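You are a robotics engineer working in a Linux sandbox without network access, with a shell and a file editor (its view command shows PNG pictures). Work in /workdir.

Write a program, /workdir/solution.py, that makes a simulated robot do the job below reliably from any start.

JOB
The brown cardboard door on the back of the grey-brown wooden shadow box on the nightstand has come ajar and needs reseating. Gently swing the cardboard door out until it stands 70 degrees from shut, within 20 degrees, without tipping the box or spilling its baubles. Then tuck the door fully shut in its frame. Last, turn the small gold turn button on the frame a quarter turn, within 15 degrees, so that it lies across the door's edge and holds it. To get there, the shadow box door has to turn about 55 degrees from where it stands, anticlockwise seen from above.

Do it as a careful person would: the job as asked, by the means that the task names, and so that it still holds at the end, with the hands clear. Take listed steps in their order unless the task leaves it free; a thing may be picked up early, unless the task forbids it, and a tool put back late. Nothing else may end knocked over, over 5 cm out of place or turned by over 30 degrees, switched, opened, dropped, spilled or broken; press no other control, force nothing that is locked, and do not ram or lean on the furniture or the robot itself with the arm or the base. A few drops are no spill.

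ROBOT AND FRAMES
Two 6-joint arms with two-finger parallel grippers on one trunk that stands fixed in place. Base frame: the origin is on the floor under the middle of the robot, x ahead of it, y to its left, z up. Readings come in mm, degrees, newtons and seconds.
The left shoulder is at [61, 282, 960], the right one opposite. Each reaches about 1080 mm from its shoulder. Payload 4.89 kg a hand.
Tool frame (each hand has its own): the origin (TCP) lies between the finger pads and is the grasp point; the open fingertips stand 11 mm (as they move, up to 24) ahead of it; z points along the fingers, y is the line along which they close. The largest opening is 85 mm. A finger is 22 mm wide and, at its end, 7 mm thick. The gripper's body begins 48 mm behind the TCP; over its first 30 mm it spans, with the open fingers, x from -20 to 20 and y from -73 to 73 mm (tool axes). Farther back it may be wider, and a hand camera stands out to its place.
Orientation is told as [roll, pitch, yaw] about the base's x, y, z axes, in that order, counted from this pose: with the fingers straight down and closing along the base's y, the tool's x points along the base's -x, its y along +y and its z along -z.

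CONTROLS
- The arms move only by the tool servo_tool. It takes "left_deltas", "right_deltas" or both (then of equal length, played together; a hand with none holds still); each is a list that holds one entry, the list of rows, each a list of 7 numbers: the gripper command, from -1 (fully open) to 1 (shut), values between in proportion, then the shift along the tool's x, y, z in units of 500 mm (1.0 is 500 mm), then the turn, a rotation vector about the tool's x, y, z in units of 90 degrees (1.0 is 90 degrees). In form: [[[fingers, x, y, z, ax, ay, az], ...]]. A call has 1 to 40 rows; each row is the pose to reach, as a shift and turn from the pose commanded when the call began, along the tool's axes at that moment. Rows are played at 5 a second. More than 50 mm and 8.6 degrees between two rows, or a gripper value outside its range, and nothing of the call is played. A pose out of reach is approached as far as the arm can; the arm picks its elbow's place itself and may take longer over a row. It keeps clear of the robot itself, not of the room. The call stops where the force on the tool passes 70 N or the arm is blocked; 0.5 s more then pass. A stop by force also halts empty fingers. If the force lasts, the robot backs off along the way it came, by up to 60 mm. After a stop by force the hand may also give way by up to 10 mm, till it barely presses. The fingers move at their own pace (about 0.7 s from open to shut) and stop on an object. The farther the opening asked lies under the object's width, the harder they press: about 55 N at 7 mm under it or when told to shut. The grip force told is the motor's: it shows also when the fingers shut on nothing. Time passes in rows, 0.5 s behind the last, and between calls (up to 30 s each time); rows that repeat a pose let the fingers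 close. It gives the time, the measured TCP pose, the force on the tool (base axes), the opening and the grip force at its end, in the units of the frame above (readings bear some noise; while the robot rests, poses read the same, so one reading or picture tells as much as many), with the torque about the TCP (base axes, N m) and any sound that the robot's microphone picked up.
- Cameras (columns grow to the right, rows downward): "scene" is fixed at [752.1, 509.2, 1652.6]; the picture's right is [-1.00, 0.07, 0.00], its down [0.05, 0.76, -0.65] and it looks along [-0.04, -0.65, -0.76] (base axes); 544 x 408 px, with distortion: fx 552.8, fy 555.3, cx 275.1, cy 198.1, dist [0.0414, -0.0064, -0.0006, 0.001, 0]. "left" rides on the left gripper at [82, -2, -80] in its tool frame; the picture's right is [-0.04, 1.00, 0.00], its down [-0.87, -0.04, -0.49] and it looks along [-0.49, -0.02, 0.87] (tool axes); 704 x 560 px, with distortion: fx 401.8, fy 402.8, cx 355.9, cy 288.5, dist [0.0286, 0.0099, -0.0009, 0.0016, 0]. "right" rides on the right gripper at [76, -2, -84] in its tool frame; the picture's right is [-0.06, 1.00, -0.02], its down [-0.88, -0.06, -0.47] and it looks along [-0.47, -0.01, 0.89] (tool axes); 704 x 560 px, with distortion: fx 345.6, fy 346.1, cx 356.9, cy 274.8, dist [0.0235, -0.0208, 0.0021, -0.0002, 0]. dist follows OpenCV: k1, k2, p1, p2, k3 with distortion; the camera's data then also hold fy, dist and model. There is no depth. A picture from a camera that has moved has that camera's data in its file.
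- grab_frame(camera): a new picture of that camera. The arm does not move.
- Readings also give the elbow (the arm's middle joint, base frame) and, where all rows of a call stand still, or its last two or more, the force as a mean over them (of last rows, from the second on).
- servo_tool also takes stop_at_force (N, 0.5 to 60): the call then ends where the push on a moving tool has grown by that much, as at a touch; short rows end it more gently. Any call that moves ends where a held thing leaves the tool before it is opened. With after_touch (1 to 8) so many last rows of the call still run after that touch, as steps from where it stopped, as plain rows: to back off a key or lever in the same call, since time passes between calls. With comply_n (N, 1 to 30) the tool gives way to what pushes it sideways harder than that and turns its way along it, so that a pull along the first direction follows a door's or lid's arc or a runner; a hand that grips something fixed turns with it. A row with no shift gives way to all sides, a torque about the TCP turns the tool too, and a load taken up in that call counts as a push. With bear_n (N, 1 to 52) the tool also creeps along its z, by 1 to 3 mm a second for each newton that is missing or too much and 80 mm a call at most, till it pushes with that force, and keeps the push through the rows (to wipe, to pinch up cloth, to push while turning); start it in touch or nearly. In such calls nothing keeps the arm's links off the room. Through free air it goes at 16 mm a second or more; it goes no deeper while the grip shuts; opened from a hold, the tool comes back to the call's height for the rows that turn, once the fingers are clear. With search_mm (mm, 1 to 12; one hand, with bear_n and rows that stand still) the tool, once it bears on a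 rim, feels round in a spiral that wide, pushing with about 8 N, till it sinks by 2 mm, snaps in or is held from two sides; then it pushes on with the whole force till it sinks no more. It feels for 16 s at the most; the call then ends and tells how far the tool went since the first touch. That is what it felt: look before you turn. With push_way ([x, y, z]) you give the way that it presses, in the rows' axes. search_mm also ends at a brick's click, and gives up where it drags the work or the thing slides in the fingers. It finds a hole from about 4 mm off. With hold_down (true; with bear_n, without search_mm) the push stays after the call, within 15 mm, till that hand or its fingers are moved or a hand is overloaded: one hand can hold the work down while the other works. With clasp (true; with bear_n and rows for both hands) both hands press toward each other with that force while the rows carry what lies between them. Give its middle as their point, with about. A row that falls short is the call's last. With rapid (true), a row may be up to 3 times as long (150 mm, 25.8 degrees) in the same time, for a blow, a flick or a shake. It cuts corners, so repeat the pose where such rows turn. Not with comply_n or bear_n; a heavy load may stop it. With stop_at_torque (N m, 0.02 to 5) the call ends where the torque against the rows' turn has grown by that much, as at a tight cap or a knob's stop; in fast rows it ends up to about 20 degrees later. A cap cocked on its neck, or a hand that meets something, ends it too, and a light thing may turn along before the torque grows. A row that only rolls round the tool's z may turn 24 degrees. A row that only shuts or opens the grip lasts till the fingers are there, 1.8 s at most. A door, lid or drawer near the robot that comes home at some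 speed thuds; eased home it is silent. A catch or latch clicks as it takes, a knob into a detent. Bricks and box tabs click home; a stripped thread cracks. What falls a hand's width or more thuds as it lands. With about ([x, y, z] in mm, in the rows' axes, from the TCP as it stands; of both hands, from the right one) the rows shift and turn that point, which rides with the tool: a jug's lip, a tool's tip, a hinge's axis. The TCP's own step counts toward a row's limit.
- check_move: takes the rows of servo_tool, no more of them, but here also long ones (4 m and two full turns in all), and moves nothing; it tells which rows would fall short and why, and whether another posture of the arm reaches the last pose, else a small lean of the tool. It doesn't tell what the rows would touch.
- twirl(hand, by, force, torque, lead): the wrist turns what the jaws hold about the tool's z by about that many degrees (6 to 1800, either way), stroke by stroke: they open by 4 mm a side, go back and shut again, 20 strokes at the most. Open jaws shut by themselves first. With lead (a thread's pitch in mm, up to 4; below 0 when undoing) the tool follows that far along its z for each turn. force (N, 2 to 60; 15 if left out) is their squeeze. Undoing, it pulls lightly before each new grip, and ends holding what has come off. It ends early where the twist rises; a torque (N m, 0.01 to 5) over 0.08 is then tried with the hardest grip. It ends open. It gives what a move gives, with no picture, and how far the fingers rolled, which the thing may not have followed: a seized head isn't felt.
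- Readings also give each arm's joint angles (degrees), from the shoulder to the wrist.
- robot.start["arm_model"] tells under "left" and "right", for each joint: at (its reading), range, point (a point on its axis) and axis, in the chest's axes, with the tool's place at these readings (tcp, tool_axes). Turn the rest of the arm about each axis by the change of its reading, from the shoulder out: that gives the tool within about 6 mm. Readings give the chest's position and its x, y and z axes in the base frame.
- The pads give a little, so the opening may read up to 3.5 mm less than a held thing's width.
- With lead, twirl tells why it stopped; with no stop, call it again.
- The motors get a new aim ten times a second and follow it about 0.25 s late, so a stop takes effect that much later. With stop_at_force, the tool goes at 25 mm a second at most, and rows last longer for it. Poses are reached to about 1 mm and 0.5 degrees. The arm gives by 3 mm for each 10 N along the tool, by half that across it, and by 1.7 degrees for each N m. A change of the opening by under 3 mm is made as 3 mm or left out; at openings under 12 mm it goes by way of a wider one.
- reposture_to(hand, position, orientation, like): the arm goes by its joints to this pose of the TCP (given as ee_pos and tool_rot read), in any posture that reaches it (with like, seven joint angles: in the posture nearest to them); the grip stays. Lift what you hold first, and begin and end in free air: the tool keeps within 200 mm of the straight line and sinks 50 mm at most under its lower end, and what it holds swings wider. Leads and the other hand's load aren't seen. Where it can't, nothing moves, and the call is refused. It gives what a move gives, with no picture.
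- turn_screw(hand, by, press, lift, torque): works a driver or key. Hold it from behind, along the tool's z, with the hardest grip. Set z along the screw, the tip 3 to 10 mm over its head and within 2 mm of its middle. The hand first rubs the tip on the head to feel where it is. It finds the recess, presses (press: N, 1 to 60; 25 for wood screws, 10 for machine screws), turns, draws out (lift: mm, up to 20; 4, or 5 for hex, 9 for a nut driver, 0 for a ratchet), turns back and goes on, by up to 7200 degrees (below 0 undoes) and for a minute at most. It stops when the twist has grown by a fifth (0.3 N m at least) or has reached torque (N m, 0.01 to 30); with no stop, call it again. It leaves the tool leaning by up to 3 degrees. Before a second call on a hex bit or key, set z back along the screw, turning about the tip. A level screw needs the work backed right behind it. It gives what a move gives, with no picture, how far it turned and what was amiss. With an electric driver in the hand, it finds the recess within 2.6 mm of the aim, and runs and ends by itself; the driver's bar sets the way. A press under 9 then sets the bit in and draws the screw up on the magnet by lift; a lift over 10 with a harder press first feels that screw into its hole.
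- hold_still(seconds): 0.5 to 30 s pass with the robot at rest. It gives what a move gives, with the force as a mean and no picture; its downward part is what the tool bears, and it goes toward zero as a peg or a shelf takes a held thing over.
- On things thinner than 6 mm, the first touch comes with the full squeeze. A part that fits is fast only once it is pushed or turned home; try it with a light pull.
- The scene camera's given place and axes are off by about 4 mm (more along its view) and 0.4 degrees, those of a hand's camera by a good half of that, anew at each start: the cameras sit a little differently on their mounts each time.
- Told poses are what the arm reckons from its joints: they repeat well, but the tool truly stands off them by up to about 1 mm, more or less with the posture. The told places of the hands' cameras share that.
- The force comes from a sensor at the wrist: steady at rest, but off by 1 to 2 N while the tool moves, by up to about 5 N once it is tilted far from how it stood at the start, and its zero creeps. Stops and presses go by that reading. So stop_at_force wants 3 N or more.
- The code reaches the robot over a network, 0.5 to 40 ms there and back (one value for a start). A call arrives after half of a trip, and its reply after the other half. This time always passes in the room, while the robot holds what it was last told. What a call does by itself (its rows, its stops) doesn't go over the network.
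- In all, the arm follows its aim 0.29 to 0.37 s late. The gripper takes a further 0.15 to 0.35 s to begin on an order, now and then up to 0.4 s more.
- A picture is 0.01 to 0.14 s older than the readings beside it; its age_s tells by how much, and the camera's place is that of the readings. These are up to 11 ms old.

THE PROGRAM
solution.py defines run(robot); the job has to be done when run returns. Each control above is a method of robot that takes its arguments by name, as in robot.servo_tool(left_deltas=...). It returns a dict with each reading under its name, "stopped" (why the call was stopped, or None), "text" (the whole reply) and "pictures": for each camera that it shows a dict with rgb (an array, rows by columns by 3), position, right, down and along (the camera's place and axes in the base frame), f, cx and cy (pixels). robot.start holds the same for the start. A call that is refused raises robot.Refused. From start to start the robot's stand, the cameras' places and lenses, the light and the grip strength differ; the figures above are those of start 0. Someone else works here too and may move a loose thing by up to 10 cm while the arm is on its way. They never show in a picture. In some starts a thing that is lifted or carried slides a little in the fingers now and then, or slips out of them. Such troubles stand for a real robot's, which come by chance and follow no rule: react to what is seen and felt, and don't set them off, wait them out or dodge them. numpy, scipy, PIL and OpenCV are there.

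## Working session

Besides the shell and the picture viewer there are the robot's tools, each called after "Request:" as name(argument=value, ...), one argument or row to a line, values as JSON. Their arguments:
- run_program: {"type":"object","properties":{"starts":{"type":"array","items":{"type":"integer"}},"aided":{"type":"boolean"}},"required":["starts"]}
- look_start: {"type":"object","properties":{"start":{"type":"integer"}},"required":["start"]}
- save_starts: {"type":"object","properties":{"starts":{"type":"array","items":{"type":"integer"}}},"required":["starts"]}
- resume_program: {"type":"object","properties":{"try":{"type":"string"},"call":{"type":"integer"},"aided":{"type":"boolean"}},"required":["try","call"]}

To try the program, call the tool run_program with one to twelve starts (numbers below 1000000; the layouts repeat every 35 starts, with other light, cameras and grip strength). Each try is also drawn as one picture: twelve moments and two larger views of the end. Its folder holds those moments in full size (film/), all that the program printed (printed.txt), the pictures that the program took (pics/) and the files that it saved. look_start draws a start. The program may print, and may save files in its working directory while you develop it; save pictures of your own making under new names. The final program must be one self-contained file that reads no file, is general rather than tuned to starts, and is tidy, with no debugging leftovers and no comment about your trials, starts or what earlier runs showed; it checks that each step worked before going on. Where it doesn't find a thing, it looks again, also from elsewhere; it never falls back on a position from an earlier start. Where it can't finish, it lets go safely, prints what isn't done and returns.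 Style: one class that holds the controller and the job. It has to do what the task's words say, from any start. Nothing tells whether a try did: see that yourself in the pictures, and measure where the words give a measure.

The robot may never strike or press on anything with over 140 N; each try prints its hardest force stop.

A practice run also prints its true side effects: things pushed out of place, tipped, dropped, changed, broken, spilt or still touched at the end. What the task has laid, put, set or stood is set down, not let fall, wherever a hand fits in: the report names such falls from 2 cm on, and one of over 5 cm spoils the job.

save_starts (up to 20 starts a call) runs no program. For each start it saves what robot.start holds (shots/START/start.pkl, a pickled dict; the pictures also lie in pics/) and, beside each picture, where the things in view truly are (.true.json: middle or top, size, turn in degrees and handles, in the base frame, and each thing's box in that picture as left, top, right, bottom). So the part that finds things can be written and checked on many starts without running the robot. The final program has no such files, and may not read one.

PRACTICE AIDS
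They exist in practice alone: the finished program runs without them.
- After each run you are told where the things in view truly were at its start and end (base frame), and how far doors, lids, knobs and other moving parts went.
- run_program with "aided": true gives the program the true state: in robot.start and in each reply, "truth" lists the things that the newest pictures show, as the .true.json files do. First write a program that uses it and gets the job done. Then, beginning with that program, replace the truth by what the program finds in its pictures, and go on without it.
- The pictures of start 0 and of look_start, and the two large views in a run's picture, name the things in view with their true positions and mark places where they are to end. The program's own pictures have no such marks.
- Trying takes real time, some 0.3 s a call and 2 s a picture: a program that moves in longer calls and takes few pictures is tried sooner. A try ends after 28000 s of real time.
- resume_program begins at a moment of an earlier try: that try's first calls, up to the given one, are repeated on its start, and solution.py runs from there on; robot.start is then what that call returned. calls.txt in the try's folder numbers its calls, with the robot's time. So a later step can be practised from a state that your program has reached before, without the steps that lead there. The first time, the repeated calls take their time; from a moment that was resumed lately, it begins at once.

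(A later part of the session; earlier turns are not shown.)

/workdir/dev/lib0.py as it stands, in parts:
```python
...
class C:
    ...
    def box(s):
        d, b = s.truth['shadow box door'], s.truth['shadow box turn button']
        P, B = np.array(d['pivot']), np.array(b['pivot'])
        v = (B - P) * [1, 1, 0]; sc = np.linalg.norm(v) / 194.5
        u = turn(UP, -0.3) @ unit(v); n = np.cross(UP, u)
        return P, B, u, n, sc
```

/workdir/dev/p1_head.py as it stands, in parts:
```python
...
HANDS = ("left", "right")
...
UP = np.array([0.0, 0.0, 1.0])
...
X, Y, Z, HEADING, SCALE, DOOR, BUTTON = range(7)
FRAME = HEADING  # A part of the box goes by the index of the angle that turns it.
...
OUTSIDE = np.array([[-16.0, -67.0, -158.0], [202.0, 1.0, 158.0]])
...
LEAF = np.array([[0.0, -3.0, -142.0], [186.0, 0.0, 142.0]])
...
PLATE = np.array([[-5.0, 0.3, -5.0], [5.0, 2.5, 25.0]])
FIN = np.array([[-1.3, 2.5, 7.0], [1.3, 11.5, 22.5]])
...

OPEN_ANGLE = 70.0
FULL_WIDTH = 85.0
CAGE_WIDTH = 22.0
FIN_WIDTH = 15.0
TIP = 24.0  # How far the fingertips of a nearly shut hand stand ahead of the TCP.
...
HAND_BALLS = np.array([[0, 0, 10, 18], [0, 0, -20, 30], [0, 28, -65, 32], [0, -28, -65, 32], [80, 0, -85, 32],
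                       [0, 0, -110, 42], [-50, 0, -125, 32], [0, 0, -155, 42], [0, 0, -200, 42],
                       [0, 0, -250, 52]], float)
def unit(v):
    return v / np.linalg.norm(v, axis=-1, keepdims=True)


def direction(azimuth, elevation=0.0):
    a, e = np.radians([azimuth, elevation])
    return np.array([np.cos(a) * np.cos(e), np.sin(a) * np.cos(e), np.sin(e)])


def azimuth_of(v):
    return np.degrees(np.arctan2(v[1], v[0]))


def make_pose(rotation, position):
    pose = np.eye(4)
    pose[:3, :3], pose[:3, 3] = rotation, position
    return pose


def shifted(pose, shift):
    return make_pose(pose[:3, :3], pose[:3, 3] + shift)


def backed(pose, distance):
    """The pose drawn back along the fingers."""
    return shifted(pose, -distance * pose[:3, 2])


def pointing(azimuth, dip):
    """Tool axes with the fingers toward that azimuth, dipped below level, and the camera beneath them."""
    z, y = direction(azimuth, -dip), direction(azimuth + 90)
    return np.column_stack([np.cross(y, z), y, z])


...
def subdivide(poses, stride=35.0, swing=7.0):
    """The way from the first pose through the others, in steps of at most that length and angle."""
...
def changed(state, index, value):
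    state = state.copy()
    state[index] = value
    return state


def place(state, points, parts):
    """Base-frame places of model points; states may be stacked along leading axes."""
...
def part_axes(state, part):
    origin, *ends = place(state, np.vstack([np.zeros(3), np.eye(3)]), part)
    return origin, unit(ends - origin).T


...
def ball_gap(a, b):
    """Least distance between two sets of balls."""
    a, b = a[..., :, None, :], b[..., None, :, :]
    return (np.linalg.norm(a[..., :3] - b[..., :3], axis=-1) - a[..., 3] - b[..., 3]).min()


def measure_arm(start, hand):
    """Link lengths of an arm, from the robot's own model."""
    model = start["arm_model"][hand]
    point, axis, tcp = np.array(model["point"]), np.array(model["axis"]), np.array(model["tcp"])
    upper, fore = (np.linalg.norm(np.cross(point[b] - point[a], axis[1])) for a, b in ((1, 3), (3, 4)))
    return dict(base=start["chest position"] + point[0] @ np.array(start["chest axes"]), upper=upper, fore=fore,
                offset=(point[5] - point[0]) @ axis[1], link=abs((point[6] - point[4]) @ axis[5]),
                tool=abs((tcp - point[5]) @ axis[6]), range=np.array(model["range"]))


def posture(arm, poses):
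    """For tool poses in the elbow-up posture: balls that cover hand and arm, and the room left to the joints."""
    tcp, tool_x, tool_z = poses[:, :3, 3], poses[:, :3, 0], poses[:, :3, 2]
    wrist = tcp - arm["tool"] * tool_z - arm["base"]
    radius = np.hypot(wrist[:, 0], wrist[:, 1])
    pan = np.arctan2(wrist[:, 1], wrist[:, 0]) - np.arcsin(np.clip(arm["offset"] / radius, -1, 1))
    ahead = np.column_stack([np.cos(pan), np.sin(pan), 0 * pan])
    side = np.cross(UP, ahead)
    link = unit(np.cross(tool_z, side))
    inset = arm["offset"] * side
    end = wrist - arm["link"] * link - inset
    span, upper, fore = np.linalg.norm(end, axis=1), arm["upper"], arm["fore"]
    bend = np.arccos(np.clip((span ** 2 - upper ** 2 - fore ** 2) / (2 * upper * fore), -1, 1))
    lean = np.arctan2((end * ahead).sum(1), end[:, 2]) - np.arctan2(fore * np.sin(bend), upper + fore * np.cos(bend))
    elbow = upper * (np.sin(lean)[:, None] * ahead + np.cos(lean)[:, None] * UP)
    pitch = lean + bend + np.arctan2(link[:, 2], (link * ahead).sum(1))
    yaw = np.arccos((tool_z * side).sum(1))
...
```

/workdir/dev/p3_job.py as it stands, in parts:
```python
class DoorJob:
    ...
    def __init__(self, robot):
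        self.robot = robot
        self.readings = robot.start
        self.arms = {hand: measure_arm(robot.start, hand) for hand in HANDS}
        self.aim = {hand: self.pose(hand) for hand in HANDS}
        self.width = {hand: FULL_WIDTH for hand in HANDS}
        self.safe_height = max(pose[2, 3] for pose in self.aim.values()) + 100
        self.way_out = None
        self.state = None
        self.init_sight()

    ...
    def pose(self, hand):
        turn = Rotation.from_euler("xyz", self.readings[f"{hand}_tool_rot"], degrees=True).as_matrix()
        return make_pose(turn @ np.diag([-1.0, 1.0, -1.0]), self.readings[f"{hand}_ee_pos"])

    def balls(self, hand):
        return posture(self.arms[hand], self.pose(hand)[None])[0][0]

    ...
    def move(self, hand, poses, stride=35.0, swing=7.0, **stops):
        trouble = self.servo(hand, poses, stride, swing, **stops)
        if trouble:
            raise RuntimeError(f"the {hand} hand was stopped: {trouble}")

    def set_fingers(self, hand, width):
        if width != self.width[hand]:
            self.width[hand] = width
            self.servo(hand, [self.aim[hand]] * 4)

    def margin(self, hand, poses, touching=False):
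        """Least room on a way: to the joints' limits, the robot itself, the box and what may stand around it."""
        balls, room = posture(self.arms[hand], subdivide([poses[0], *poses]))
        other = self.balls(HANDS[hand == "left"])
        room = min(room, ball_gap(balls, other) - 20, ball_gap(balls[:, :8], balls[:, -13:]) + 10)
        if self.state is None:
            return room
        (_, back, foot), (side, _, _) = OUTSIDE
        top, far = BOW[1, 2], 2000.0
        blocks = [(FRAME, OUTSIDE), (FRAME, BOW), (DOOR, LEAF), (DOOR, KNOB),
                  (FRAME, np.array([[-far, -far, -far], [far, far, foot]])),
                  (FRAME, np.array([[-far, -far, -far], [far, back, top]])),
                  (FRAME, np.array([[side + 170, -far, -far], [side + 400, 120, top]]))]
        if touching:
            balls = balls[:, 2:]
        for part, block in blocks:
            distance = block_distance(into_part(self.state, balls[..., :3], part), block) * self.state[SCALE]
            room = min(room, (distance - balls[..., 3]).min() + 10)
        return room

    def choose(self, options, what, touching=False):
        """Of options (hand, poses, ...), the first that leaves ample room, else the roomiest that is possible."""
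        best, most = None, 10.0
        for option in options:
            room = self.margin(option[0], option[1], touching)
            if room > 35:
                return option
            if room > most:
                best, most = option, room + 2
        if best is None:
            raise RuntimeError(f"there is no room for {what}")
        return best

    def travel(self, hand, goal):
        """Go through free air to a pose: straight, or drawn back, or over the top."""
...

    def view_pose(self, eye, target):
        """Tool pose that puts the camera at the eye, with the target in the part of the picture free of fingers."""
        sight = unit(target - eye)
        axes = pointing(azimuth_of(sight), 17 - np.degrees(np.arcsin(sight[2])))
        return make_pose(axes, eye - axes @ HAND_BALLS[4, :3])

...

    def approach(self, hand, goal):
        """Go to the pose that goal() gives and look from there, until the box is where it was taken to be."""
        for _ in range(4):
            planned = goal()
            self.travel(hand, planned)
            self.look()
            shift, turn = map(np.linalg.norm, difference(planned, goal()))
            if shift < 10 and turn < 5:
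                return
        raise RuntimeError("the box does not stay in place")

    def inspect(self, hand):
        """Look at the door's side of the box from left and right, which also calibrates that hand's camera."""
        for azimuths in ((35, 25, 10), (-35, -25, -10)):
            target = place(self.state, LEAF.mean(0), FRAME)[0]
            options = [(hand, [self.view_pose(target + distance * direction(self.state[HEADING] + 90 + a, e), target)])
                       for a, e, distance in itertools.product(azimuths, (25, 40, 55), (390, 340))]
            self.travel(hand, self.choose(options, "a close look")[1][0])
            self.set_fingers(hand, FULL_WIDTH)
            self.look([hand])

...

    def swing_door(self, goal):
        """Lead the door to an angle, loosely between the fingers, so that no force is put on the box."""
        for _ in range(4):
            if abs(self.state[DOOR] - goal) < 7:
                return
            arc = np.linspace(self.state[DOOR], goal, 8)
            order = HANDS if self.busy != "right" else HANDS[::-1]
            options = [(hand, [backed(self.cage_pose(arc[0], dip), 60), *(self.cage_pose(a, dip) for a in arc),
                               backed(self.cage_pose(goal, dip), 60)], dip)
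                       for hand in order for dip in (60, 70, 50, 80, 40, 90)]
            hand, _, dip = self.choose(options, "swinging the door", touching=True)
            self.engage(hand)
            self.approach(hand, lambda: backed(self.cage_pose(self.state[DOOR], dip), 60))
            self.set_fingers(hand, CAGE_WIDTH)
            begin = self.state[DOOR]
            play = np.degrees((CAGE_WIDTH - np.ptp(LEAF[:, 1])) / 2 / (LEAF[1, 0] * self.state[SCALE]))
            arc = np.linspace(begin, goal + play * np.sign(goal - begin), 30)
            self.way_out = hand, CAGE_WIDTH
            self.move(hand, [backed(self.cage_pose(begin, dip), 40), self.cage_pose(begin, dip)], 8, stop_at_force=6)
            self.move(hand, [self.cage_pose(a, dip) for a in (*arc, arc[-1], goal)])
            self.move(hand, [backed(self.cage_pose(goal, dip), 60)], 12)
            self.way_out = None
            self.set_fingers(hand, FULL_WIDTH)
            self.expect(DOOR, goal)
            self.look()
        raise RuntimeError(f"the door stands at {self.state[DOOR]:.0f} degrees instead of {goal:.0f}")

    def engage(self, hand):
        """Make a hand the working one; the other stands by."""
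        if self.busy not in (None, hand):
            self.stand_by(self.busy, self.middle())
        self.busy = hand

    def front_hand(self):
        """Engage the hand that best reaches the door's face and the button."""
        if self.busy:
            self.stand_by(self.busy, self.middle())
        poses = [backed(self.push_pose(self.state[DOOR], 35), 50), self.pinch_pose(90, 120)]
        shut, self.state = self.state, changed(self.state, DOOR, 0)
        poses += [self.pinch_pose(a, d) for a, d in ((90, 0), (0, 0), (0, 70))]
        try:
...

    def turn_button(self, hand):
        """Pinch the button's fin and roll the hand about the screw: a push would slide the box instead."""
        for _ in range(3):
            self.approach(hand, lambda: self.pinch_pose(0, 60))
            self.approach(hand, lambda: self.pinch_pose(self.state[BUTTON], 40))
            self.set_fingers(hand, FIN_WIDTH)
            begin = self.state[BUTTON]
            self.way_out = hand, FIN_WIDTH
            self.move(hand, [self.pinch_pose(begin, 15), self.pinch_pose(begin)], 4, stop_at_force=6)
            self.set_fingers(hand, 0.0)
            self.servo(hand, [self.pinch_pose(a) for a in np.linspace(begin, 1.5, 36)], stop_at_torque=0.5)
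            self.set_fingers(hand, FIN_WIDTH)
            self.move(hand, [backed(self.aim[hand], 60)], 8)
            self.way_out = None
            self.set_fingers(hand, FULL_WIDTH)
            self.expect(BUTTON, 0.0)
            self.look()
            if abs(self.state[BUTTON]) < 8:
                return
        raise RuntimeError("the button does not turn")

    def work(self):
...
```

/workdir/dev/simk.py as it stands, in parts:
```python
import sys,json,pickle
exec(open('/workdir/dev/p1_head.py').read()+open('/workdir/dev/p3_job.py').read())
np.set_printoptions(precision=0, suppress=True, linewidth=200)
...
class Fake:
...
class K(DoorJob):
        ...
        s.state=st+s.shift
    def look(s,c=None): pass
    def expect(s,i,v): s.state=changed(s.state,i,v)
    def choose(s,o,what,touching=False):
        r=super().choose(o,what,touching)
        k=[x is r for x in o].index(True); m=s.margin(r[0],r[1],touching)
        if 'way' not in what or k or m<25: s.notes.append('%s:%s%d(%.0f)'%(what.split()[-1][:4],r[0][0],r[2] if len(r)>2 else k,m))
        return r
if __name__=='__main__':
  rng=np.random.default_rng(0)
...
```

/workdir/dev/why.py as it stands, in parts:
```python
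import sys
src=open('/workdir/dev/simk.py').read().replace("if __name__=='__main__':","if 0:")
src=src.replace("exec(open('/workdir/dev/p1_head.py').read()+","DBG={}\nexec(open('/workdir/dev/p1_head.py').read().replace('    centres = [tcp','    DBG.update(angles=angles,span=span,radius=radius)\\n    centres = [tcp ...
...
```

```bash
cd /workdir && python3 - <<'E'
s=open('dev/p1_head.py').read()
s=s.replace('''def pointing(azimuth, dip):
    """Tool axes with the fingers toward that azimuth, dipped below level, and the camera beneath them."""
    z, y = direction(azimuth, -dip), direction(azimuth + 90)
''','''def pointing(azimuth, dip, wrist):
    """Tool axes with the fingers toward that azimuth and dipped below level."""
    z, y = direction(azimuth, -dip), direction(azimuth + 90 * wrist)
''')
s=s.replace("CAGE_WIDTH = 22.0\n","CAGE_PLAY = 9.0  # Air between the door and either finger while it is led.\nCAGE_DEPTH = 13.0\nPUSH_SPOT = np.array([156.0, LEAF[1, 1], -55.0])\n")
s=s.replace("OPEN_ANGLE = 70.0\n","OPEN_ANGLE = 70.0\nUNDER, OVER = 1, -1  # The wrist's two postures, by where the camera is when the fingers point ahead.\n")
s=s.replace("def posture(arm, poses):","def posture(arm, poses, wrist_sign):").replace("link = unit(np.cross(tool_z, side))","link = wrist_sign * unit(np.cross(tool_z, side))")
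s=s.replace('''def measure_arm(''','''def cage_width(lean):
    """The opening that leaves the door its play between fingers that lean out of its plane."""
    lean = np.radians(lean)
    return (np.ptp(LEAF[:, 1]) + 2 * CAGE_PLAY + CAGE_DEPTH * np.tan(lean)) / np.cos(lean)


def measure_arm(''')
open('dev/p1_head.py','w').write(s)

s=open('dev/p3_job.py').read()
s=s.replace("        self.way_out = None\n        self.state = None\n","        self.wrist = {hand: UNDER for hand in HANDS}\n        self.way_out = None\n        self.state = None\n")
s=s.replace("self.pose(hand)[None])[0][0]","self.pose(hand)[None], self.wrist[hand])[0][0]")
s=s.replace("def margin(self, hand, poses, touching=False):","def margin(self, hand, poses, touching=False, wrist=None):")
s=s.replace("subdivide([poses[0], *poses]))","subdivide([poses[0], *poses]), wrist or self.wrist[hand])")
s=s.replace("def choose(self, options, what, touching=False):","def choose(self, options, what, **how):").replace("self.margin(option[0], option[1], touching)","self.margin(option[0], option[1], **how)")
a=s.index("    def view_pose");b=s.index("    def approach")
s=s[:a]+'''    def view_pose(self, eye, target, wrist):
        """Tool pose that puts the camera at the eye, with the target in the part of the picture free of fingers."""
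        sight = unit(target - eye)
        axes = pointing(azimuth_of(sight), 19 * wrist - np.degrees(np.arcsin(sight[2])), wrist)
        return make_pose(axes, eye - axes @ HAND_BALLS[4, :3])

    def lookouts(self, hand, target, wrist):
        """Options for a hand high on its own side, out of the other's way, with its camera on the target."""
        base = self.arms[hand]["base"]
        options = []
        for rise, outward, reach in itertools.product((50, -30), (35, 45, 25), (420, 480, 360)):
            eye = base + reach * direction(azimuth_of(target - base) + outward * np.sign(base[1]))
            eye[2] = self.safe_height + rise
            options.append((hand, [self.view_pose(eye, target, wrist)]))
        return options

    def stand_by(self, hand, target):
        goal = self.choose(self.lookouts(hand, target, self.wrist[hand]), "a look from above")[1][0]
        if self.state is None:
            self.move(hand, [shifted(self.aim[hand], UP * (goal[2, 3] - self.aim[hand][2, 3]))])
        self.travel(hand, goal)
        self.set_fingers(hand, FULL_WIDTH)

    def turn_wrist_over(self, hand):
        """Change to the posture in which a level hand carries its wrist and camera high above the nightstand."""
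        for _, (goal,) in self.lookouts(hand, self.middle(), OVER):
            if self.margin(hand, [goal], wrist=OVER) < 20:
                continue
            pan, lift, _, bend, _, yaw, _ = self.readings[f"{hand}_joint angles"]
            turn = Rotation.from_matrix(goal[:3, :3] @ np.diag([-1.0, 1.0, -1.0])).as_euler("xyz", degrees=True)
            try:
                self.readings = self.robot.reposture_to(hand=hand, position=goal[:3, 3].tolist(), orientation=turn.tolist(),
                                                        like=[pan, lift, 0.0, bend, 0.0, -yaw, 0.0])
            except self.robot.Refused as e:
                print('REFUSED', e)
                continue
            self.aim[hand] = self.pose(hand)
            if self.readings[f"{hand}_joint angles"][5] * yaw < 0:
                self.wrist[hand] = OVER
                return
        raise RuntimeError(f"the {hand} wrist cannot be turned over")

    def middle(self):
        return place(self.state, OUTSIDE.mean(0), FRAME)[0]

    def tip_pose(self, part, angle, point, axes):
        """Tool pose with the fingertips at a point of a part turned to that angle; the axes are the part's own."""
        state = changed(self.state, part, angle)
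        return backed(make_pose(part_axes(state, part)[1] @ axes, place(state, point, part)[0]), TIP)

    def cage_pose(self, angle, dip, lean):
        """The fingers astride the door's top edge near its free corner, the hand leaning out of the door's plane."""
        tilt = Rotation.from_euler("x", -lean, degrees=True).as_matrix()
        sin, tan = np.sin(np.radians(lean)), np.tan(np.radians(lean))
        inset = np.array([14, CAGE_DEPTH * tan / 2, CAGE_DEPTH + cage_width(lean) * sin / 2]) / self.state[SCALE]
        corner = np.array([LEAF[1, 0], LEAF[:, 1].mean(), LEAF[1, 2]])
        return self.tip_pose(DOOR, angle, corner - inset, tilt @ pointing(180, dip, UNDER))

    def push_pose(self, angle):
        """The shut fingers' upper edge on the door, below the knob, where a push does not tip the box."""
        spot = place(changed(self.state, DOOR, angle), PUSH_SPOT, DOOR)[0]
        axes = pointing(self.state[HEADING] - 90, 12, OVER)
        return backed(make_pose(axes, spot - 11 * axes[:, 0]), TIP)

    def pinch_pose(self, angle, stand_off=0.0):
        """The fingers on either side of the button's fin, their tips just clear of its plate."""
        point = [0, PLATE[1, 1] + 2.8, FIN[:, 2].mean()]
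        return backed(self.tip_pose(BUTTON, angle, point, pointing(-90, 0, OVER)), stand_off)

'''+s[b:]
s=s.replace("direction(self.state[HEADING] + 90 + a, e), target)])","direction(self.state[HEADING] + 90 + a, e), target, OVER)])").replace("(25, 40, 55), (390, 340)","(25, 40), (390, 340)")
a=s.index("    def swing_door");b=s.index("    def turn_button")
s=s[:a]+'''    def swing_door(self, goal):
        """Lead the door to an angle, loosely between the fingers, so that no force is put on the box."""
        for _ in range(3):
            arc = np.linspace(self.state[DOOR], goal, 8)
            order = HANDS[::-1] if self.busy == "right" else HANDS
            options = [(hand, [backed(self.cage_pose(arc[0], *hold), 60), *(self.cage_pose(a, *hold) for a in arc),
                               backed(self.cage_pose(goal, *hold), 60)], hold)
                       for lean in (10, 25, 38, 48) for hand in order for hold in ((70, lean), (55, lean), (85, lean))]
            hand, _, hold = self.choose(options, "swinging the door", touching=True)
            self.engage(hand)
            self.approach(hand, lambda: backed(self.cage_pose(self.state[DOOR], *hold), 60))
            self.set_fingers(hand, cage_width(hold[1]))
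            begin = self.state[DOOR]
            play = np.degrees(CAGE_PLAY / (LEAF[1, 0] * self.state[SCALE]))
            arc = np.linspace(begin, goal + play * np.sign(goal - begin), 30)
            self.way_out = hand, self.width[hand]
            self.move(hand, [backed(self.cage_pose(begin, *hold), d) for d in (45, 0)], 8, stop_at_force=6)
            self.move(hand, [self.cage_pose(a, *hold) for a in (*arc, arc[-1], goal)])
            self.move(hand, [backed(self.cage_pose(goal, *hold), 60)], 12)
            self.way_out = None
            self.set_fingers(hand, FULL_WIDTH)
            self.expect(DOOR, goal)
            self.look()
            if abs(self.state[DOOR] - goal) < 7:
                return
        raise RuntimeError(f"the door stands at {self.state[DOOR]:.0f} degrees instead of {goal:.0f}")

    def engage(self, hand):
        """Make a hand the working one; the other stands by."""
        if self.busy not in (None, hand):
            self.stand_by(self.busy, self.middle())
        self.busy = hand

    def front_hand(self):
        """Engage the hand that best reaches the door's face and the button."""
        self.engage(None)
        poses = [backed(self.push_pose(self.state[DOOR]), 50), self.pinch_pose(90, 120)]
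        shut, self.state = self.state, changed(self.state, DOOR, 0)
        poses += [self.pinch_pose(a, d) for a, d in ((90, 0), (0, 0), (0, 70))]
        try:
            self.busy = self.choose([(hand, poses) for hand in HANDS], "working on the door's face", touching=True, wrist=OVER)[0]
        finally:
            self.state = shut
        self.turn_wrist_over(self.busy)
        return self.busy

    def push_shut(self, hand):
        """Ease the door home with the fingertips, going just far enough beyond flush to seat it."""
        for beyond in (2.0, 3.0, 4.0):
            self.approach(hand, lambda: backed(self.push_pose(self.state[DOOR]), 50))
            self.set_fingers(hand, 0.0)
            begin = max(self.state[DOOR], 0) + 4
            home = -np.degrees(beyond / (PUSH_SPOT[0] * self.state[SCALE]))
            self.way_out = hand, 0.0
            self.move(hand, [self.push_pose(a) for a in np.linspace(begin, 3, 4)], 6)
            self.move(hand, [self.push_pose(a) for a in (home, home, home, 1)], 1.0)
            self.move(hand, [backed(self.push_pose(1), 60)], 15)
            self.way_out = None
            self.expect(DOOR, 0.0)
            self.inspect(hand)
            if self.state[DOOR] < 0.7:
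                return
        raise RuntimeError(f"the door stays {self.state[DOOR]:.1f} degrees open")

'''+s[b:]
open('dev/p3_job.py','w').write(s)

s=open('dev/simk.py').read()
s=s.replace("def choose(s,o,what,touching=False):\n        r=super().choose(o,what,touching)","def choose(s,o,what,**how):\n        r=super().choose(o,what,**how)").replace("s.margin(r[0],r[1],touching)","s.margin(r[0],r[1],**how)").replace("%s:%s%d(","%s:%s%s(").replace("r[2] if","'%d/%d'%r[2] if")
s=s.replace("    def look(s,c=None)",'''    def turn_wrist_over(s,h):
        s.aim[h]=s.choose(s.lookouts(h,s.middle(),OVER),'flip',wrist=OVER)[1][0]; s.wrist[h]=OVER
    def look(s,c=None)''').replace("if 'way' not in what or k or m<25","if 'door' in what or k or m<30")
open('dev/simk.py','w').write(s)
E
python3 dev/simk.py 1; python3 dev/simk.py 7 q | sed 's/\] .*FAIL/] FAIL/'
```

```text
0  169 door:l70/10(45) door:l70/10(44) face:l0(58) flip:l2(37) look:l4(54) FAIL there is no room for the left hand's way
1  164 door:l70/10(44) door:l70/10(44) face:l0(49) flip:l3(61) FAIL there is no room for the left hand's way
2  176 door:r70/38(42) door:r55/25(33) face:r1(58) flip:r3(37) look:r4(56) FAIL there is no room for the right hand's way
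3  159 door:l70/10(44) door:l70/10(44) face:r1(54) flip:r3(34) look:r6(45) FAIL there is no room for the right hand's way
4  163 door:l70/10(45) door:l70/10(44) face:l0(58) look:l4(56) FAIL there is no room for the left hand's way
5  166 door:l70/10(44) door:l70/10(44) face:l0(52) flip:l3(55) look:l4(36) FAIL there is no room for the left hand's way
6  173 door:r70/10(45) door:r70/10(44) face:r1(58) look:r7(36) FAIL there is no room for the right hand's way
7  169 door:l70/10(39) door:l70/10(43) face:l0(58) flip:l3(44) FAIL there is no room for the left hand's way
8  162 door:l70/10(44) door:l70/10(44) face:l0(56) flip:l1(37) look:l8(50) FAIL there is no room for the left hand's way
9  167 door:l70/10(45) door:l70/10(44) face:l0(58) FAIL there is no room for the left hand's way
10  165 door:l70/10(45) door:l70/10(44) face:l0(58) look:l9(34) FAIL there is no room for the left hand's way
11  176 door:l70/48(36) door:l55/38(25) face:l0(30) flip:l3(34) FAIL there is no room for the left hand's way
12  171 door:l70/25(47) door:l55/25(33) face:l0(58) flip:l3(39) FAIL there is no room for the left hand's way
13  169 door:l55/10(38) way:l3(38) door:l55/10(44) face:l0(42) flip:l3(38) FAIL there is no room for a close look
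14  164 door:l70/10(45) door:l70/10(44) face:l0(58) look:l8(84) FAIL there is no room for the left hand's way
15  163 door:l70/10(44) door:l70/10(44) face:l0(53) flip:l3(48) FAIL there is no room for a close look
16  158 door:l70/10(45) door:l70/10(44) face:r1(58) flip:r3(36) look:r6(40) FAIL there is no room for the right hand's way
17  160 door:l70/10(45) door:l70/10(44) face:r1(58) look:r1(38) FAIL there is no room for the right hand's way
18  165 door:l70/10(44) door:l70/10(44) face:l0(45) flip:l3(60) FAIL there is no room for a close look
19  170 door:r70/10(45) door:r70/10(44) face:r1(58) look:r2(38) FAIL there is no room for the right hand's way
20  158 door:l70/10(45) way:l0(17) door:l70/10(44) abov:l6(44) face:r1(58) look:r3(37) FAIL there is no room for the right hand's way
21  167 door:l70/10(44) door:l70/10(44) face:l0(52) flip:l3(54) look:l5(38) FAIL there is no room for the left hand's way
22  167 door:l70/10(44) door:l70/10(44) face:r1(56) look:r3(38) FAIL there is no room for the right hand's way
23  159 door:l70/10(45) door:l70/10(44) face:l0(57) FAIL there is no room for a close look
24  161 door:l70/10(45) door:l70/10(44) face:l0(58) FAIL there is no room for the left hand's way
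25  167 door:l70/10(44) door:l70/10(44) face:l0(56) flip:l2(37) FAIL there is no room for the left hand's way
26  160 door:l70/10(44) door:l70/10(44) face:l0(52) flip:l3(48) look:l9(13) FAIL there is no room for the left hand's way
27  163 door:l70/10(44) door:l70/10(44) face:l0(56) look:l9(40) FAIL there is no room for the left hand's way
28  163 door:l70/10(45) door:l70/10(44) face:l0(56) look:l9(24) FAIL there is no room for the left hand's way
29  165 door:l70/10(44) door:l70/10(44) face:l0(55) flip:l2(41) look:l7(36) FAIL there is no room for the left hand's way
30  166 door:l70/10(45) door:l70/10(44) face:l0(58) look:l1(40) FAIL there is no room for the left hand's way
31  163 door:l70/10(44) door:l70/10(44) face:l0(55) flip:l3(51) look:l4(58) FAIL there is no room for the left hand's way
32  163 door:l70/10(44) door:l70/10(44) face:l0(55) flip:l3(55) look:l9(27) FAIL there is no room for the left hand's way
33  163 door:l70/10(44) door:l70/10(44) face:l0(56) flip:l3(52) FAIL there is no room for the left hand's way
34  165 door:l70/10(44) door:l70/10(44) face:l0(50) flip:l3(58) FAIL there is no room for a close look
0  169 door:l70/10(45) door:l70/10(44) face:l0(58) flip:l2(37) look:l4(54) FAIL there is no room for the left hand's way
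0 [-65. -76.   0.  -5.] FAIL there is no room for the left hand's way
0 [ 97.  25.   0. -10.] FAIL there is no room for the left hand's way
0 [ 39. -92.   0.   8.] FAIL there is no room for the left hand's way
0 [-78. -62.   0.   5.] FAIL there is no room for the left hand's way
0 [-96. -27.   0.   9.] FAIL there is no room for the left hand's way
0 [ 40. -92.   0. -10.] FAIL there is no room for the left hand's way
1  164 door:l70/10(44) door:l70/10(44) face:l0(49) flip:l3(61) FAIL there is no room for the left hand's way
1 [ 62. -78.   0.  -9.] FAIL there is no room for the left hand's way
1 [-13. -99.   0.  -6.] FAIL there is no room for the left hand's way
1 [ 65. -76.   0.   1.] FAIL there is no room for the left hand's way
1 [-31.  95.   0.  -2.] FAIL there is no room for the left hand's way
1 [98. 18.  0. -8.] FAIL there is no room for the left hand's way
1 [-48. -88.   0.   3.] FAIL there is no room for the left hand's way
2  176 door:r70/38(42) door:r55/25(33) face:r1(58) flip:r3(37) look:r4(56) FAIL there is no room for the right hand's way
2 [-75. -66.   0.  -2.] FAIL there is no room for the right hand's way
2 [100.  -2.   0.  10.] FAIL there is no room for working on the door's face
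2 [-39. -92.   0.   3.] FAIL there is no room for the right hand's way
2 [-38. -93.   0.  -2.] FAIL there is no room for the right hand's way
2 [66. 75.  0.  4.] FAIL there is no room for working on the door's face
2 [-99. -16.   0.  -4.] FAIL there is no room for a close look
3  159 door:l70/10(44) door:l70/10(44) face:r1(54) flip:r3(34) look:r6(45) FAIL there is no room for the right hand's way
3 [-100.    9.    0.    8.] FAIL there is no room for the left hand's way
3 [ 92. -40.   0.  -3.] FAIL there is no room for the right hand's way
3 [-90. -43.   0.  -4.] FAIL there is no room for the right hand's way
3 [-83. -56.   0.  -3.] FAIL there is no room for the left hand's way
3 [-78.  63.   0.   8.] FAIL there is no room for the right hand's way
3 [14. 99.  0.  2.] FAIL there is no room for working on the door's face
4  163 door:l70/10(45) door:l70/10(44) face:l0(58) look:l4(56) FAIL there is no room for the left hand's way
4 [86. 50.  0.  7.] FAIL there is no room for the left hand's way
4 [ 23. -97.   0.  -5.] FAIL there is no room for the left hand's way
4 [ 71. -70.   0.  -9.] FAIL there is no room for the left hand's way
4 [-52.  86.   0.  -7.] FAIL there is no room for the left hand's way
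4 [-95.  31.   0.   6.] FAIL there is no room for the left hand's way
4 [12. 99.  0. -9.] FAIL there is no room for the left hand's way
5  166 door:l70/10(44) door:l70/10(44) face:l0(52) flip:l3(55) look:l4(36) FAIL there is no room for the left hand's way
5 [-83.  56.   0.  -6.] FAIL there is no room for the left hand's way
5 [84. 54.  0.  2.] FAIL there is no room for the left hand's way
5 [-30.  95.   0.   3.] FAIL there is no room for the left hand's way
5 [31. 95.  0.  9.] FAIL there is no room for the left hand's way
5 [-66.  75.   0.  -8.] FAIL there is no room for the left hand's way
5 [-69. -73.   0.   9.] FAIL there is no room for the left hand's way
6  173 door:r70/10(45) door:r70/10(44) face:r1(58) look:r7(36) FAIL there is no room for the right hand's way
6 [-93.  37.   0.   9.] FAIL there is no room for the right hand's way
6 [-100.    0.    0.   -1.] FAIL there is no room for the right hand's way
6 [-73. -69.   0.  10.] FAIL there is no room for the right hand's way
6 [ 95. -32.   0.  -1.] FAIL there is no room for the right hand's way
6 [   5. -100.    0.   -0.] FAIL there is no room for the right hand's way
6 [-98. -18.   0.   6.] FAIL there is no room for the right hand's way
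7  169 door:l70/10(39) door:l70/10(43) face:l0(58) flip:l3(44) FAIL there is no room for the left hand's way
7 [-86.  51.   0.   5.] FAIL there is no room for the left hand's way
7 [-24. -97.   0.   9.] FAIL there is no room for the left hand's way
7 [75. 66.  0.  5.] FAIL there is no room for the left hand's way
7 [ 90. -44.   0.   9.] FAIL there is no room for the left hand's way
7 [100.   9.   0.   7.] FAIL there is no room for the left hand's way
7 [ 99. -12.   0.   9.] FAIL there is no room for the left hand's way
8  162 door:l70/10(44) door:l70/10(44) face:l0(56) flip:l1(37) look:l8(50) FAIL there is no room for the left hand's way
8 [59. 80.  0.  9.] FAIL there is no room for the left hand's way
8 [ 77. -64.   0.   6.] FAIL there is no room for the left hand's way
8 [-99.  13.   0.  -5.] FAIL there is no room for the left hand's way
8 [ 32. -95.   0.   8.] FAIL there is no room for the left hand's way
8 [-10.  99.   0.   1.] FAIL there is no room for the left hand's way
8 [-94.  35.   0.   9.] FAIL there is no room for the left hand's way
9  167 door:l70/10(45) door:l70/10(44) face:l0(58) FAIL there is no room for the left hand's way
9 [97. 25.  0.  5.] FAIL there is no room for the left hand's way
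9 [-75. -66.   0.  -9.] FAIL there is no room for the left hand's way
9 [-19. -98.   0. -10.] FAIL there is no room for the left hand's way
9 [   5. -100.    0.    0.] FAIL there is no room for the left hand's way
9 [ 90. -43.   0.  -9.] FAIL there is no room for the left hand's way
9 [ 54. -84.   0.  -9.] FAIL there is no room for the left hand's way
10  165 door:l70/10(45) door:l70/10(44) face:l0(58) look:l9(34) FAIL there is no room for the left hand's way
10 [-56.  83.   0.  -1.] FAIL there is no room for the left hand's way
10 [ 98. -21.   0.   1.] FAIL there is no room for the left hand's way
10 [ -6. 100.   0.  -5.] FAIL there is no room for the left hand's way
10 [ 76. -65.   0.  -5.] FAIL there is no room for the left hand's way
10 [71. 71.  0. -4.] FAIL there is no room for the left hand's way
10 [-86. -52.   0.   1.] FAIL there is no room for a close look
11  176 door:l70/48(36) door:l55/38(25) face:l0(30) flip:l3(34) FAIL there is no room for the left hand's way
11 [ 37. -93.   0.   1.] FAIL there is no room for swinging the door
11 [-24.  97.   0.  -2.] FAIL there is no room for the left hand's way
11 [ 42. -91.   0.   3.] FAIL there is no room for swinging the door
11 [ 97. -25.   0.  -3.] FAIL there is no room for swinging the door
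11 [-95. -32.   0.   2.] FAIL there is no room for the left hand's way
11 [ 58. -82.   0.  -7.] FAIL there is no room for swinging the door
12  171 door:l70/25(47) door:l55/25(33) face:l0(58) flip:l3(39) FAIL there is no room for the left hand's way
12 [-83.  55.   0.   8.] FAIL there is no room for the left hand's way
12 [96. 27.  0.  6.] FAIL there is no room for the left hand's way
12 [-86.  51.   0.   7.] FAIL there is no room for the left hand's way
12 [100.   6.   0.  -3.] FAIL there is no room for working on the door's face
12 [88. 47.  0.  3.] FAIL there is no room for the left hand's way
12 [-15.  99.   0.   4.] FAIL there is no room for the left hand's way
13  169 door:l55/10(38) way:l3(38) door:l55/10(44) face:l0(42) flip:l3(38) FAIL there is no room for a close look
13 [ 94. -35.   0.  -7.] FAIL there is no room for working on the door's face
13 [ 66. -75.   0.  -9.] FAIL there is no room for the right hand's way
13 [-73.  68.   0.  -1.] FAIL there is no room for a close look
13 [-100.    7.    0.   10.] FAIL there is no room for the right hand's way
13 [ 16. -99.   0.  -4.] FAIL there is no room for the right hand's way
13 [-12.  99.   0.   7.] FAIL there is no room for a close look
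14  164 door:l70/10(45) door:l70/10(44) face:l0(58) look:l8(84) FAIL there is no room for the left hand's way
14 [ 73. -68.   0.   0.] FAIL there is no room for the left hand's way
14 [-56.  83.   0.  10.] FAIL there is no room for the left hand's way
14 [-40.  92.   0.  -6.] FAIL there is no room for the left hand's way
14 [ 73. -68.   0.   6.] FAIL there is no room for the left hand's way
14 [-49. -87.   0.   9.] FAIL there is no room for the left hand's way
14 [ 89. -45.   0.   5.] FAIL there is no room for the left hand's way
15  163 door:l70/10(44) door:l70/10(44) face:l0(53) flip:l3(48) FAIL there is no room for a close look
15 [ 64. -77.   0.  -5.] FAIL there is no room for a close look
15 [63. 78.  0.  3.] FAIL there is no room for a close look
15 [-22. -98.   0.  -7.] FAIL there is no room for a close look
15 [-79.  61.   0.   8.] FAIL there is no room for the right hand's way
15 [-93. -38.   0.   2.] FAIL there is no room for the right hand's way
15 [34. 94.  0.  1.] FAIL there is no room for the left hand's way
16  158 door:l70/10(45) door:l70/10(44) face:r1(58) flip:r3(36) look:r6(40) FAIL there is no room for the right hand's way
16 [-99. -15.   0.  -8.] FAIL there is no room for the right hand's way
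16 [ 99. -11.   0.   1.] FAIL there is no room for the right hand's way
16 [100.   4.   0.   5.] FAIL there is no room for the right hand's way
16 [ 99. -14.   0.   2.] FAIL there is no room for the right hand's way
16 [-42.  91.   0.  -6.] FAIL there is no room for the right hand's way
16 [-47. -88.   0.  -6.] FAIL there is no room for the right hand's way
17  160 door:l70/10(45) door:l70/10(44) face:r1(58) look:r1(38) FAIL there is no room for the right hand's way
17 [-88. -47.   0.   2.] FAIL there is no room for the right hand's way
17 [ 97. -23.   0.  -9.] FAIL there is no room for a close look
17 [-100.    0.    0.    5.] FAIL there is no room for the right hand's way
17 [44. 90.  0. -2.] FAIL there is no room for a close look
17 [92. 38.  0.  5.] FAIL there is no room for the right hand's way
17 [85. 52.  0. -2.] FAIL there is no room for a close look
18  165 door:l70/10(44) door:l70/10(44) face:l0(45) flip:l3(60) FAIL there is no room for a close look
18 [ 70. -71.   0.  -1.] FAIL there is no room for a close look
18 [ 85. -52.   0.   5.] FAIL there is no room for the right hand's way
18 [ 86. -51.   0.  -7.] FAIL there is no room for the left hand's way
18 [90. 45.  0. -9.] FAIL there is no room for the left hand's way
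18 [ 68. -73.   0.   3.] FAIL there is no room for the right hand's way
18 [-100.    2.    0.   -7.] FAIL there is no room for a close look
19  170 door:r70/10(45) door:r70/10(44) face:r1(58) look:r2(38) FAIL there is no room for the right hand's way
19 [-46. -89.   0.  -4.] FAIL there is no room for the right hand's way
19 [-24. -97.   0.  -1.] FAIL there is no room for the right hand's way
19 [-100.   -5.    0.    6.] FAIL there is no room for the right hand's way
19 [83. 55.  0.  2.] FAIL there is no room for the right hand's way
19 [33. 95.  0.  6.] FAIL there is no room for the right hand's way
19 [-100.    7.    0.   10.] FAIL there is no room for the right hand's way
20  158 door:l70/10(45) way:l0(17) door:l70/10(44) abov:l6(44) face:r1(58) look:r3(37) FAIL there is no room for the right hand's way
20 [41. 91.  0.  9.] FAIL there is no room for the right hand's way
20 [ 31. -95.   0.  -0.] FAIL there is no room for the right hand's way
20 [ 39. -92.   0.   2.] FAIL there is no room for the right hand's way
20 [-56. -83.   0.   8.] FAIL there is no room for the right hand's way
20 [92. 40.  0.  7.] FAIL there is no room for the right hand's way
20 [-74.  68.   0.  -3.] FAIL there is no room for the right hand's way
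21  167 door:l70/10(44) door:l70/10(44) face:l0(52) flip:l3(54) look:l5(38) FAIL there is no room for the left hand's way
21 [100.  -4.   0.   6.] FAIL there is no room for the left hand's way
21 [-100.    9.    0.   -2.] FAIL there is no room for the left hand's way
21 [ 72. -70.   0.  -8.] FAIL there is no room for the left hand's way
21 [-26. -97.   0.   6.] FAIL there is no room for the left hand's way
21 [ 30. -95.   0.  -4.] FAIL there is no room for the left hand's way
21 [ 29. -96.   0.  -5.] FAIL there is no room for the left hand's way
22  167 door:l70/10(44) door:l70/10(44) face:r1(56) look:r3(38) FAIL there is no room for the right hand's way
22 [-65.  76.   0.  -2.] FAIL there is no room for the right hand's way
22 [-97. -26.   0.  -8.] FAIL there is no room for the right hand's way
22 [-83.  55.   0. -10.] FAIL there is no room for the right hand's way
22 [  -4. -100.    0.    7.] FAIL there is no room for the right hand's way
22 [64. 77.  0.  4.] FAIL there is no room for the right hand's way
22 [ 43. -90.   0.  10.] FAIL there is no room for the right hand's way
23  159 door:l70/10(45) door:l70/10(44) face:l0(57) FAIL there is no room for a close look
23 [ 56. -83.   0.  -2.] FAIL there is no room for a close look
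23 [ 99. -13.   0.   9.] FAIL there is no room for a close look
23 [-100.   -2.    0.    5.] FAIL there is no room for the right hand's way
23 [ 86. -52.   0.  -0.] FAIL there is no room for a close look
23 [ 66. -76.   0.   4.] FAIL there is no room for a close look
23 [-27.  96.   0.   5.] FAIL there is no room for a close look
24  161 door:l70/10(45) door:l70/10(44) face:l0(58) FAIL there is no room for the left hand's way
24 [-90. -43.   0.  -8.] FAIL there is no room for the left hand's way
24 [-78.  63.   0.  -9.] FAIL there is no room for the left hand's way
24 [-99.  15.   0.  -1.] FAIL there is no room for the left hand's way
24 [-89.  46.   0.   2.] FAIL there is no room for the left hand's way
24 [72. 70.  0.  9.] FAIL there is no room for the left hand's way
24 [-40. -92.   0.   6.] FAIL there is no room for the left hand's way
25  167 door:l70/10(44) door:l70/10(44) face:l0(56) flip:l2(37) FAIL there is no room for the left hand's way
25 [ 80. -60.   0.   2.] FAIL there is no room for the left hand's way
25 [97. 25.  0.  4.] FAIL there is no room for the left hand's way
25 [-91. -42.   0.   7.] FAIL there is no room for the left hand's way
25 [-98. -20.   0.   6.] FAIL there is no room for the left hand's way
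25 [100.  -2.   0.  -3.] FAIL there is no room for the left hand's way
25 [48. 88.  0. -2.] FAIL there is no room for the left hand's way
26  160 door:l70/10(44) door:l70/10(44) face:l0(52) flip:l3(48) look:l9(13) FAIL there is no room for the left hand's way
26 [   2. -100.    0.   -1.] FAIL there is no room for a close look
26 [-85. -53.   0.  -7.] FAIL there is no room for the left hand's way
26 [-15. -99.   0.  -4.] FAIL there is no room for a close look
26 [36. 93.  0.  7.] FAIL there is no room for a close look
26 [-92. -39.   0.  -0.] FAIL there is no room for a close look
26 [ 80. -59.   0.  -8.] FAIL there is no room for the left hand's way
27  163 door:l70/10(44) door:l70/10(44) face:l0(56) look:l9(40) FAIL there is no room for the left hand's way
27 [-33. -94.   0.  -3.] FAIL there is no room for a close look
27 [45. 89.  0.  3.] FAIL there is no room for the left hand's way
27 [-65.  76.   0.  -3.] FAIL there is no room for the left hand's way
27 [ 94. -35.   0.  -6.] FAIL there is no room for the left hand's way
27 [-100.   -8.    0.  -10.] FAIL there is no room for the left hand's way
27 [52. 86.  0.  8.] FAIL there is no room for the left hand's way
28  163 door:l70/10(45) door:l70/10(44) face:l0(56) look:l9(24) FAIL there is no room for the left hand's way
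28 [ 24. -97.   0.   1.] FAIL there is no room for a close look
28 [17. 99.  0.  1.] FAIL there is no room for the left hand's way
28 [100.   8.   0.   4.] FAIL there is no room for the left hand's way
28 [-21. -98.   0.   3.] FAIL there is no room for a close look
28 [-77. -64.   0.  -9.] FAIL there is no room for the left hand's way
28 [  2. 100.   0.   1.] FAIL there is no room for the left hand's way
29  165 door:l70/10(44) door:l70/10(44) face:l0(55) flip:l2(41) look:l7(36) FAIL there is no room for the left hand's way
29 [-79.  62.   0.  10.] FAIL there is no room for the left hand's way
29 [ 89. -46.   0.  -7.] FAIL there is no room for the left hand's way
29 [-84. -54.   0.   4.] FAIL there is no room for the left hand's way
29 [65. 76.  0. -4.] FAIL there is no room for the left hand's way
29 [-21. -98.   0.   8.] FAIL there is no room for the left hand's way
29 [-55.  84.   0.  -5.] FAIL there is no room for the left hand's way
30  166 door:l70/10(45) door:l70/10(44) face:l0(58) look:l1(40) FAIL there is no room for the left hand's way
30 [ 44. -90.   0.   2.] FAIL there is no room for the left hand's way
30 [-99.  15.   0.  -5.] FAIL there is no room for the left hand's way
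30 [ 90.  44.   0. -10.] FAIL there is no room for the left hand's way
30 [-88. -48.   0.  -6.] FAIL there is no room for the left hand's way
30 [ 99. -15.   0.  -8.] FAIL there is no room for the left hand's way
30 [-96.  30.   0.  -2.] FAIL there is no room for the left hand's way
31  163 door:l70/10(44) door:l70/10(44) face:l0(55) flip:l3(51) look:l4(58) FAIL there is no room for the left hand's way
31 [11. 99.  0.  5.] FAIL there is no room for the left hand's way
31 [-62. -79.   0.   5.] FAIL there is no room for the left hand's way
31 [87. 50.  0. -3.] FAIL there is no room for the left hand's way
31 [-99. -12.   0.  -1.] FAIL there is no room for the left hand's way
31 [97. 25.  0. -6.] FAIL there is no room for the left hand's way
31 [ 94. -34.   0.  -7.] FAIL there is no room for the left hand's way
32  163 door:l70/10(44) door:l70/10(44) face:l0(55) flip:l3(55) look:l9(27) FAIL there is no room for the left hand's way
32 [ 60. -80.   0.   6.] FAIL there is no room for a close look
32 [-78.  63.   0.  -1.] FAIL there is no room for the left hand's way
32 [ 45. -89.   0.   4.] FAIL there is no room for a close look
32 [ 52. -85.   0.   5.] FAIL there is no room for a close look
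32 [-36. -93.   0.   8.] FAIL there is no room for the right hand's way
32 [ 44. -90.   0.  -6.] FAIL there is no room for the left hand's way
33  163 door:l70/10(44) door:l70/10(44) face:l0(56) flip:l3(52) FAIL there is no room for the left hand's way
33 [  -1. -100.    0.   -8.] FAIL there is no room for the left hand's way
33 [-89.  45.   0.  -2.] FAIL there is no room for the left hand's way
33 [30. 96.  0.  9.] FAIL there is no room for the left hand's way
33 [ 83.  56.   0. -10.] FAIL there is no room for the left hand's way
33 [-44.  90.   0.  10.] FAIL there is no room for the left hand's way
33 [ -9. 100.   0.   7.] FAIL there is no room for the left hand's way
34  165 door:l70/10(44) door:l70/10(44) face:l0(50) flip:l3(58) FAIL there is no room for a close look
34 [46. 89.  0.  2.] FAIL there is no room for the left hand's way
34 [ 97. -26.   0.   4.] FAIL there is no room for a close look
34 [ 99. -12.   0.   1.] FAIL there is no room for a close look
34 [ 99. -10.   0.   7.] FAIL there is no room for a close look
34 [ 18. -98.   0.   8.] FAIL there is no room for the right hand's way
34 [-68. -74.   0.  -3.] FAIL there is no room for a close look
```

```bash
cd /workdir && cat > dev/why.py <<'E'
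import sys
src=open('/workdir/dev/simk.py').read().replace("if __name__=='__main__':","if 0:")
src=src.replace("exec(open('/workdir/dev/p1_head.py').read()+","DBG={}\nexec(open('/workdir/dev/p1_head.py').read().replace('    centres = [tcp','    DBG.update(angles=angles,span=span,radius=radius)\\n    centres = [tcp')+")
exec(src)
def show(j,hand,poses,how):
    balls,room=posture(j.arms[hand],subdivide([poses[0],*poses]),how.get('wrist') or j.wrist[hand]); d=dict(DBG)
    other=j.balls(HANDS[hand=='left'])
    print('  ',hand,'room %.0f other %.0f self %.0f total %.0f'%(room,ball_gap(balls,other)-20,ball_gap(balls[:,:8],balls[:,-13:])+10,j.margin(hand,poses,**how)),'min',d['angles'].min(0),'max',d['angles'].max(0),'span',d['span'].min().round(),d['span'].max().round(),'rad',d['radius'].min().round())
class W(K):
    def choose(s,o,what,**how):
        try: return super().choose(o,what,**how)
        except RuntimeError:
            print(what,s.notes)
            for x in o[:1] if 'way' in what else sorted(o,key=lambda x:-s.margin(x[0],x[1],**how))[:2]: show(s,x[0],x[1],how)
            if 'way' in what: show(s,o[0][0],o[0][1][:1],how); show(s,o[0][0],o[0][1][-1:],how)
            raise
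for a in sys.argv[1:]:
    i,*sh=map(int,a.split(','))
    j=W(Fake(i)); print(a,end=' ')
    if sh: j.shift=np.r_[sh[0],sh[1],0,sh[2],0,0,0]
    try: j.work(); print('ok')
    except RuntimeError: pass
E
python3 dev/why.py 0 9 13 15 23
```

```text
0 the left hand's way ['door:l70/10(45)', 'door:l70/10(44)', 'face:l0(58)', 'flip:l2(37)', 'look:l4(54)']
   left room -36 other 149 self 59 total -36 min [-22.  70. -43.  28.   0.] max [ 47. 123. 285. 167. 144.] span 391.0 671.0 rad 235.0
   left room 37 other 454 self 136 total 37 min [ -4. 122. 246. 158. 144.] max [ -4. 122. 246. 158. 144.] span 400.0 400.0 rad 288.0
   left room 54 other 149 self 59 total 54 min [47. 70. 14. 28. 11.] max [47. 70. 14. 28. 11.] span 671.0 671.0 rad 653.0
9 the left hand's way ['door:l70/10(45)', 'door:l70/10(44)', 'face:l0(58)']
   left room -12 other 94 self 70 total -12 min [-16.  90. -70.  32.   0.] max [ 35. 122. 268. 164. 131.] span 394.0 580.0 rad 268.0
   left room 36 other 487 self 136 total 36 min [  7. 106. 253. 158. 131.] max [  7. 106. 253. 158. 131.] span 495.0 495.0 rad 360.0
   left room 66 other 94 self 70 total 66 min [35. 90. 24. 32. 10.] max [35. 90. 24. 32. 10.] span 580.0 580.0 rad 564.0
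13 a close look ['door:l55/10(38)', 'way:l3(38)', 'door:l55/10(44)', 'face:l0(42)', 'flip:l3(38)']
   left room -74 other 147 self 2 total -74 min [ 84.   0. -33.  13.  27.] max [ 84.   0. -33.  13.  27.] span 891.0 891.0 rad 851.0
   left room -86 other 118 self -15 total -86 min [ 84.   0. -42.  10.  35.] max [ 84.   0. -42.  10.  35.] span 903.0 903.0 rad 850.0
15 a close look ['door:l70/10(44)', 'door:l70/10(44)', 'face:l0(53)', 'flip:l3(48)']
   left room 37 other 56 self -17 total -17 min [ 65.  36. -54.  23.  63.] max [ 65.  36. -54.  23.  63.] span 778.0 778.0 rad 694.0
   left room -2 other 140 self -17 total -17 min [ 66.  48. -16.   9.  39.] max [ 66.  48. -16.   9.  39.] span 746.0 746.0 rad 696.0
23 a close look ['door:l70/10(45)', 'door:l70/10(44)', 'face:l0(57)']
   left room 37 other 101 self -7 total -7 min [ 29.  90. -41.  22.  69.] max [ 29.  90. -41.  22.  69.] span 577.0 577.0 rad 474.0
   left room 32 other 60 self -13 total -13 min [ 30.  87. -55.  21.  82.] max [ 30.  87. -55.  21.  82.] span 593.0 593.0 rad 481.0
```

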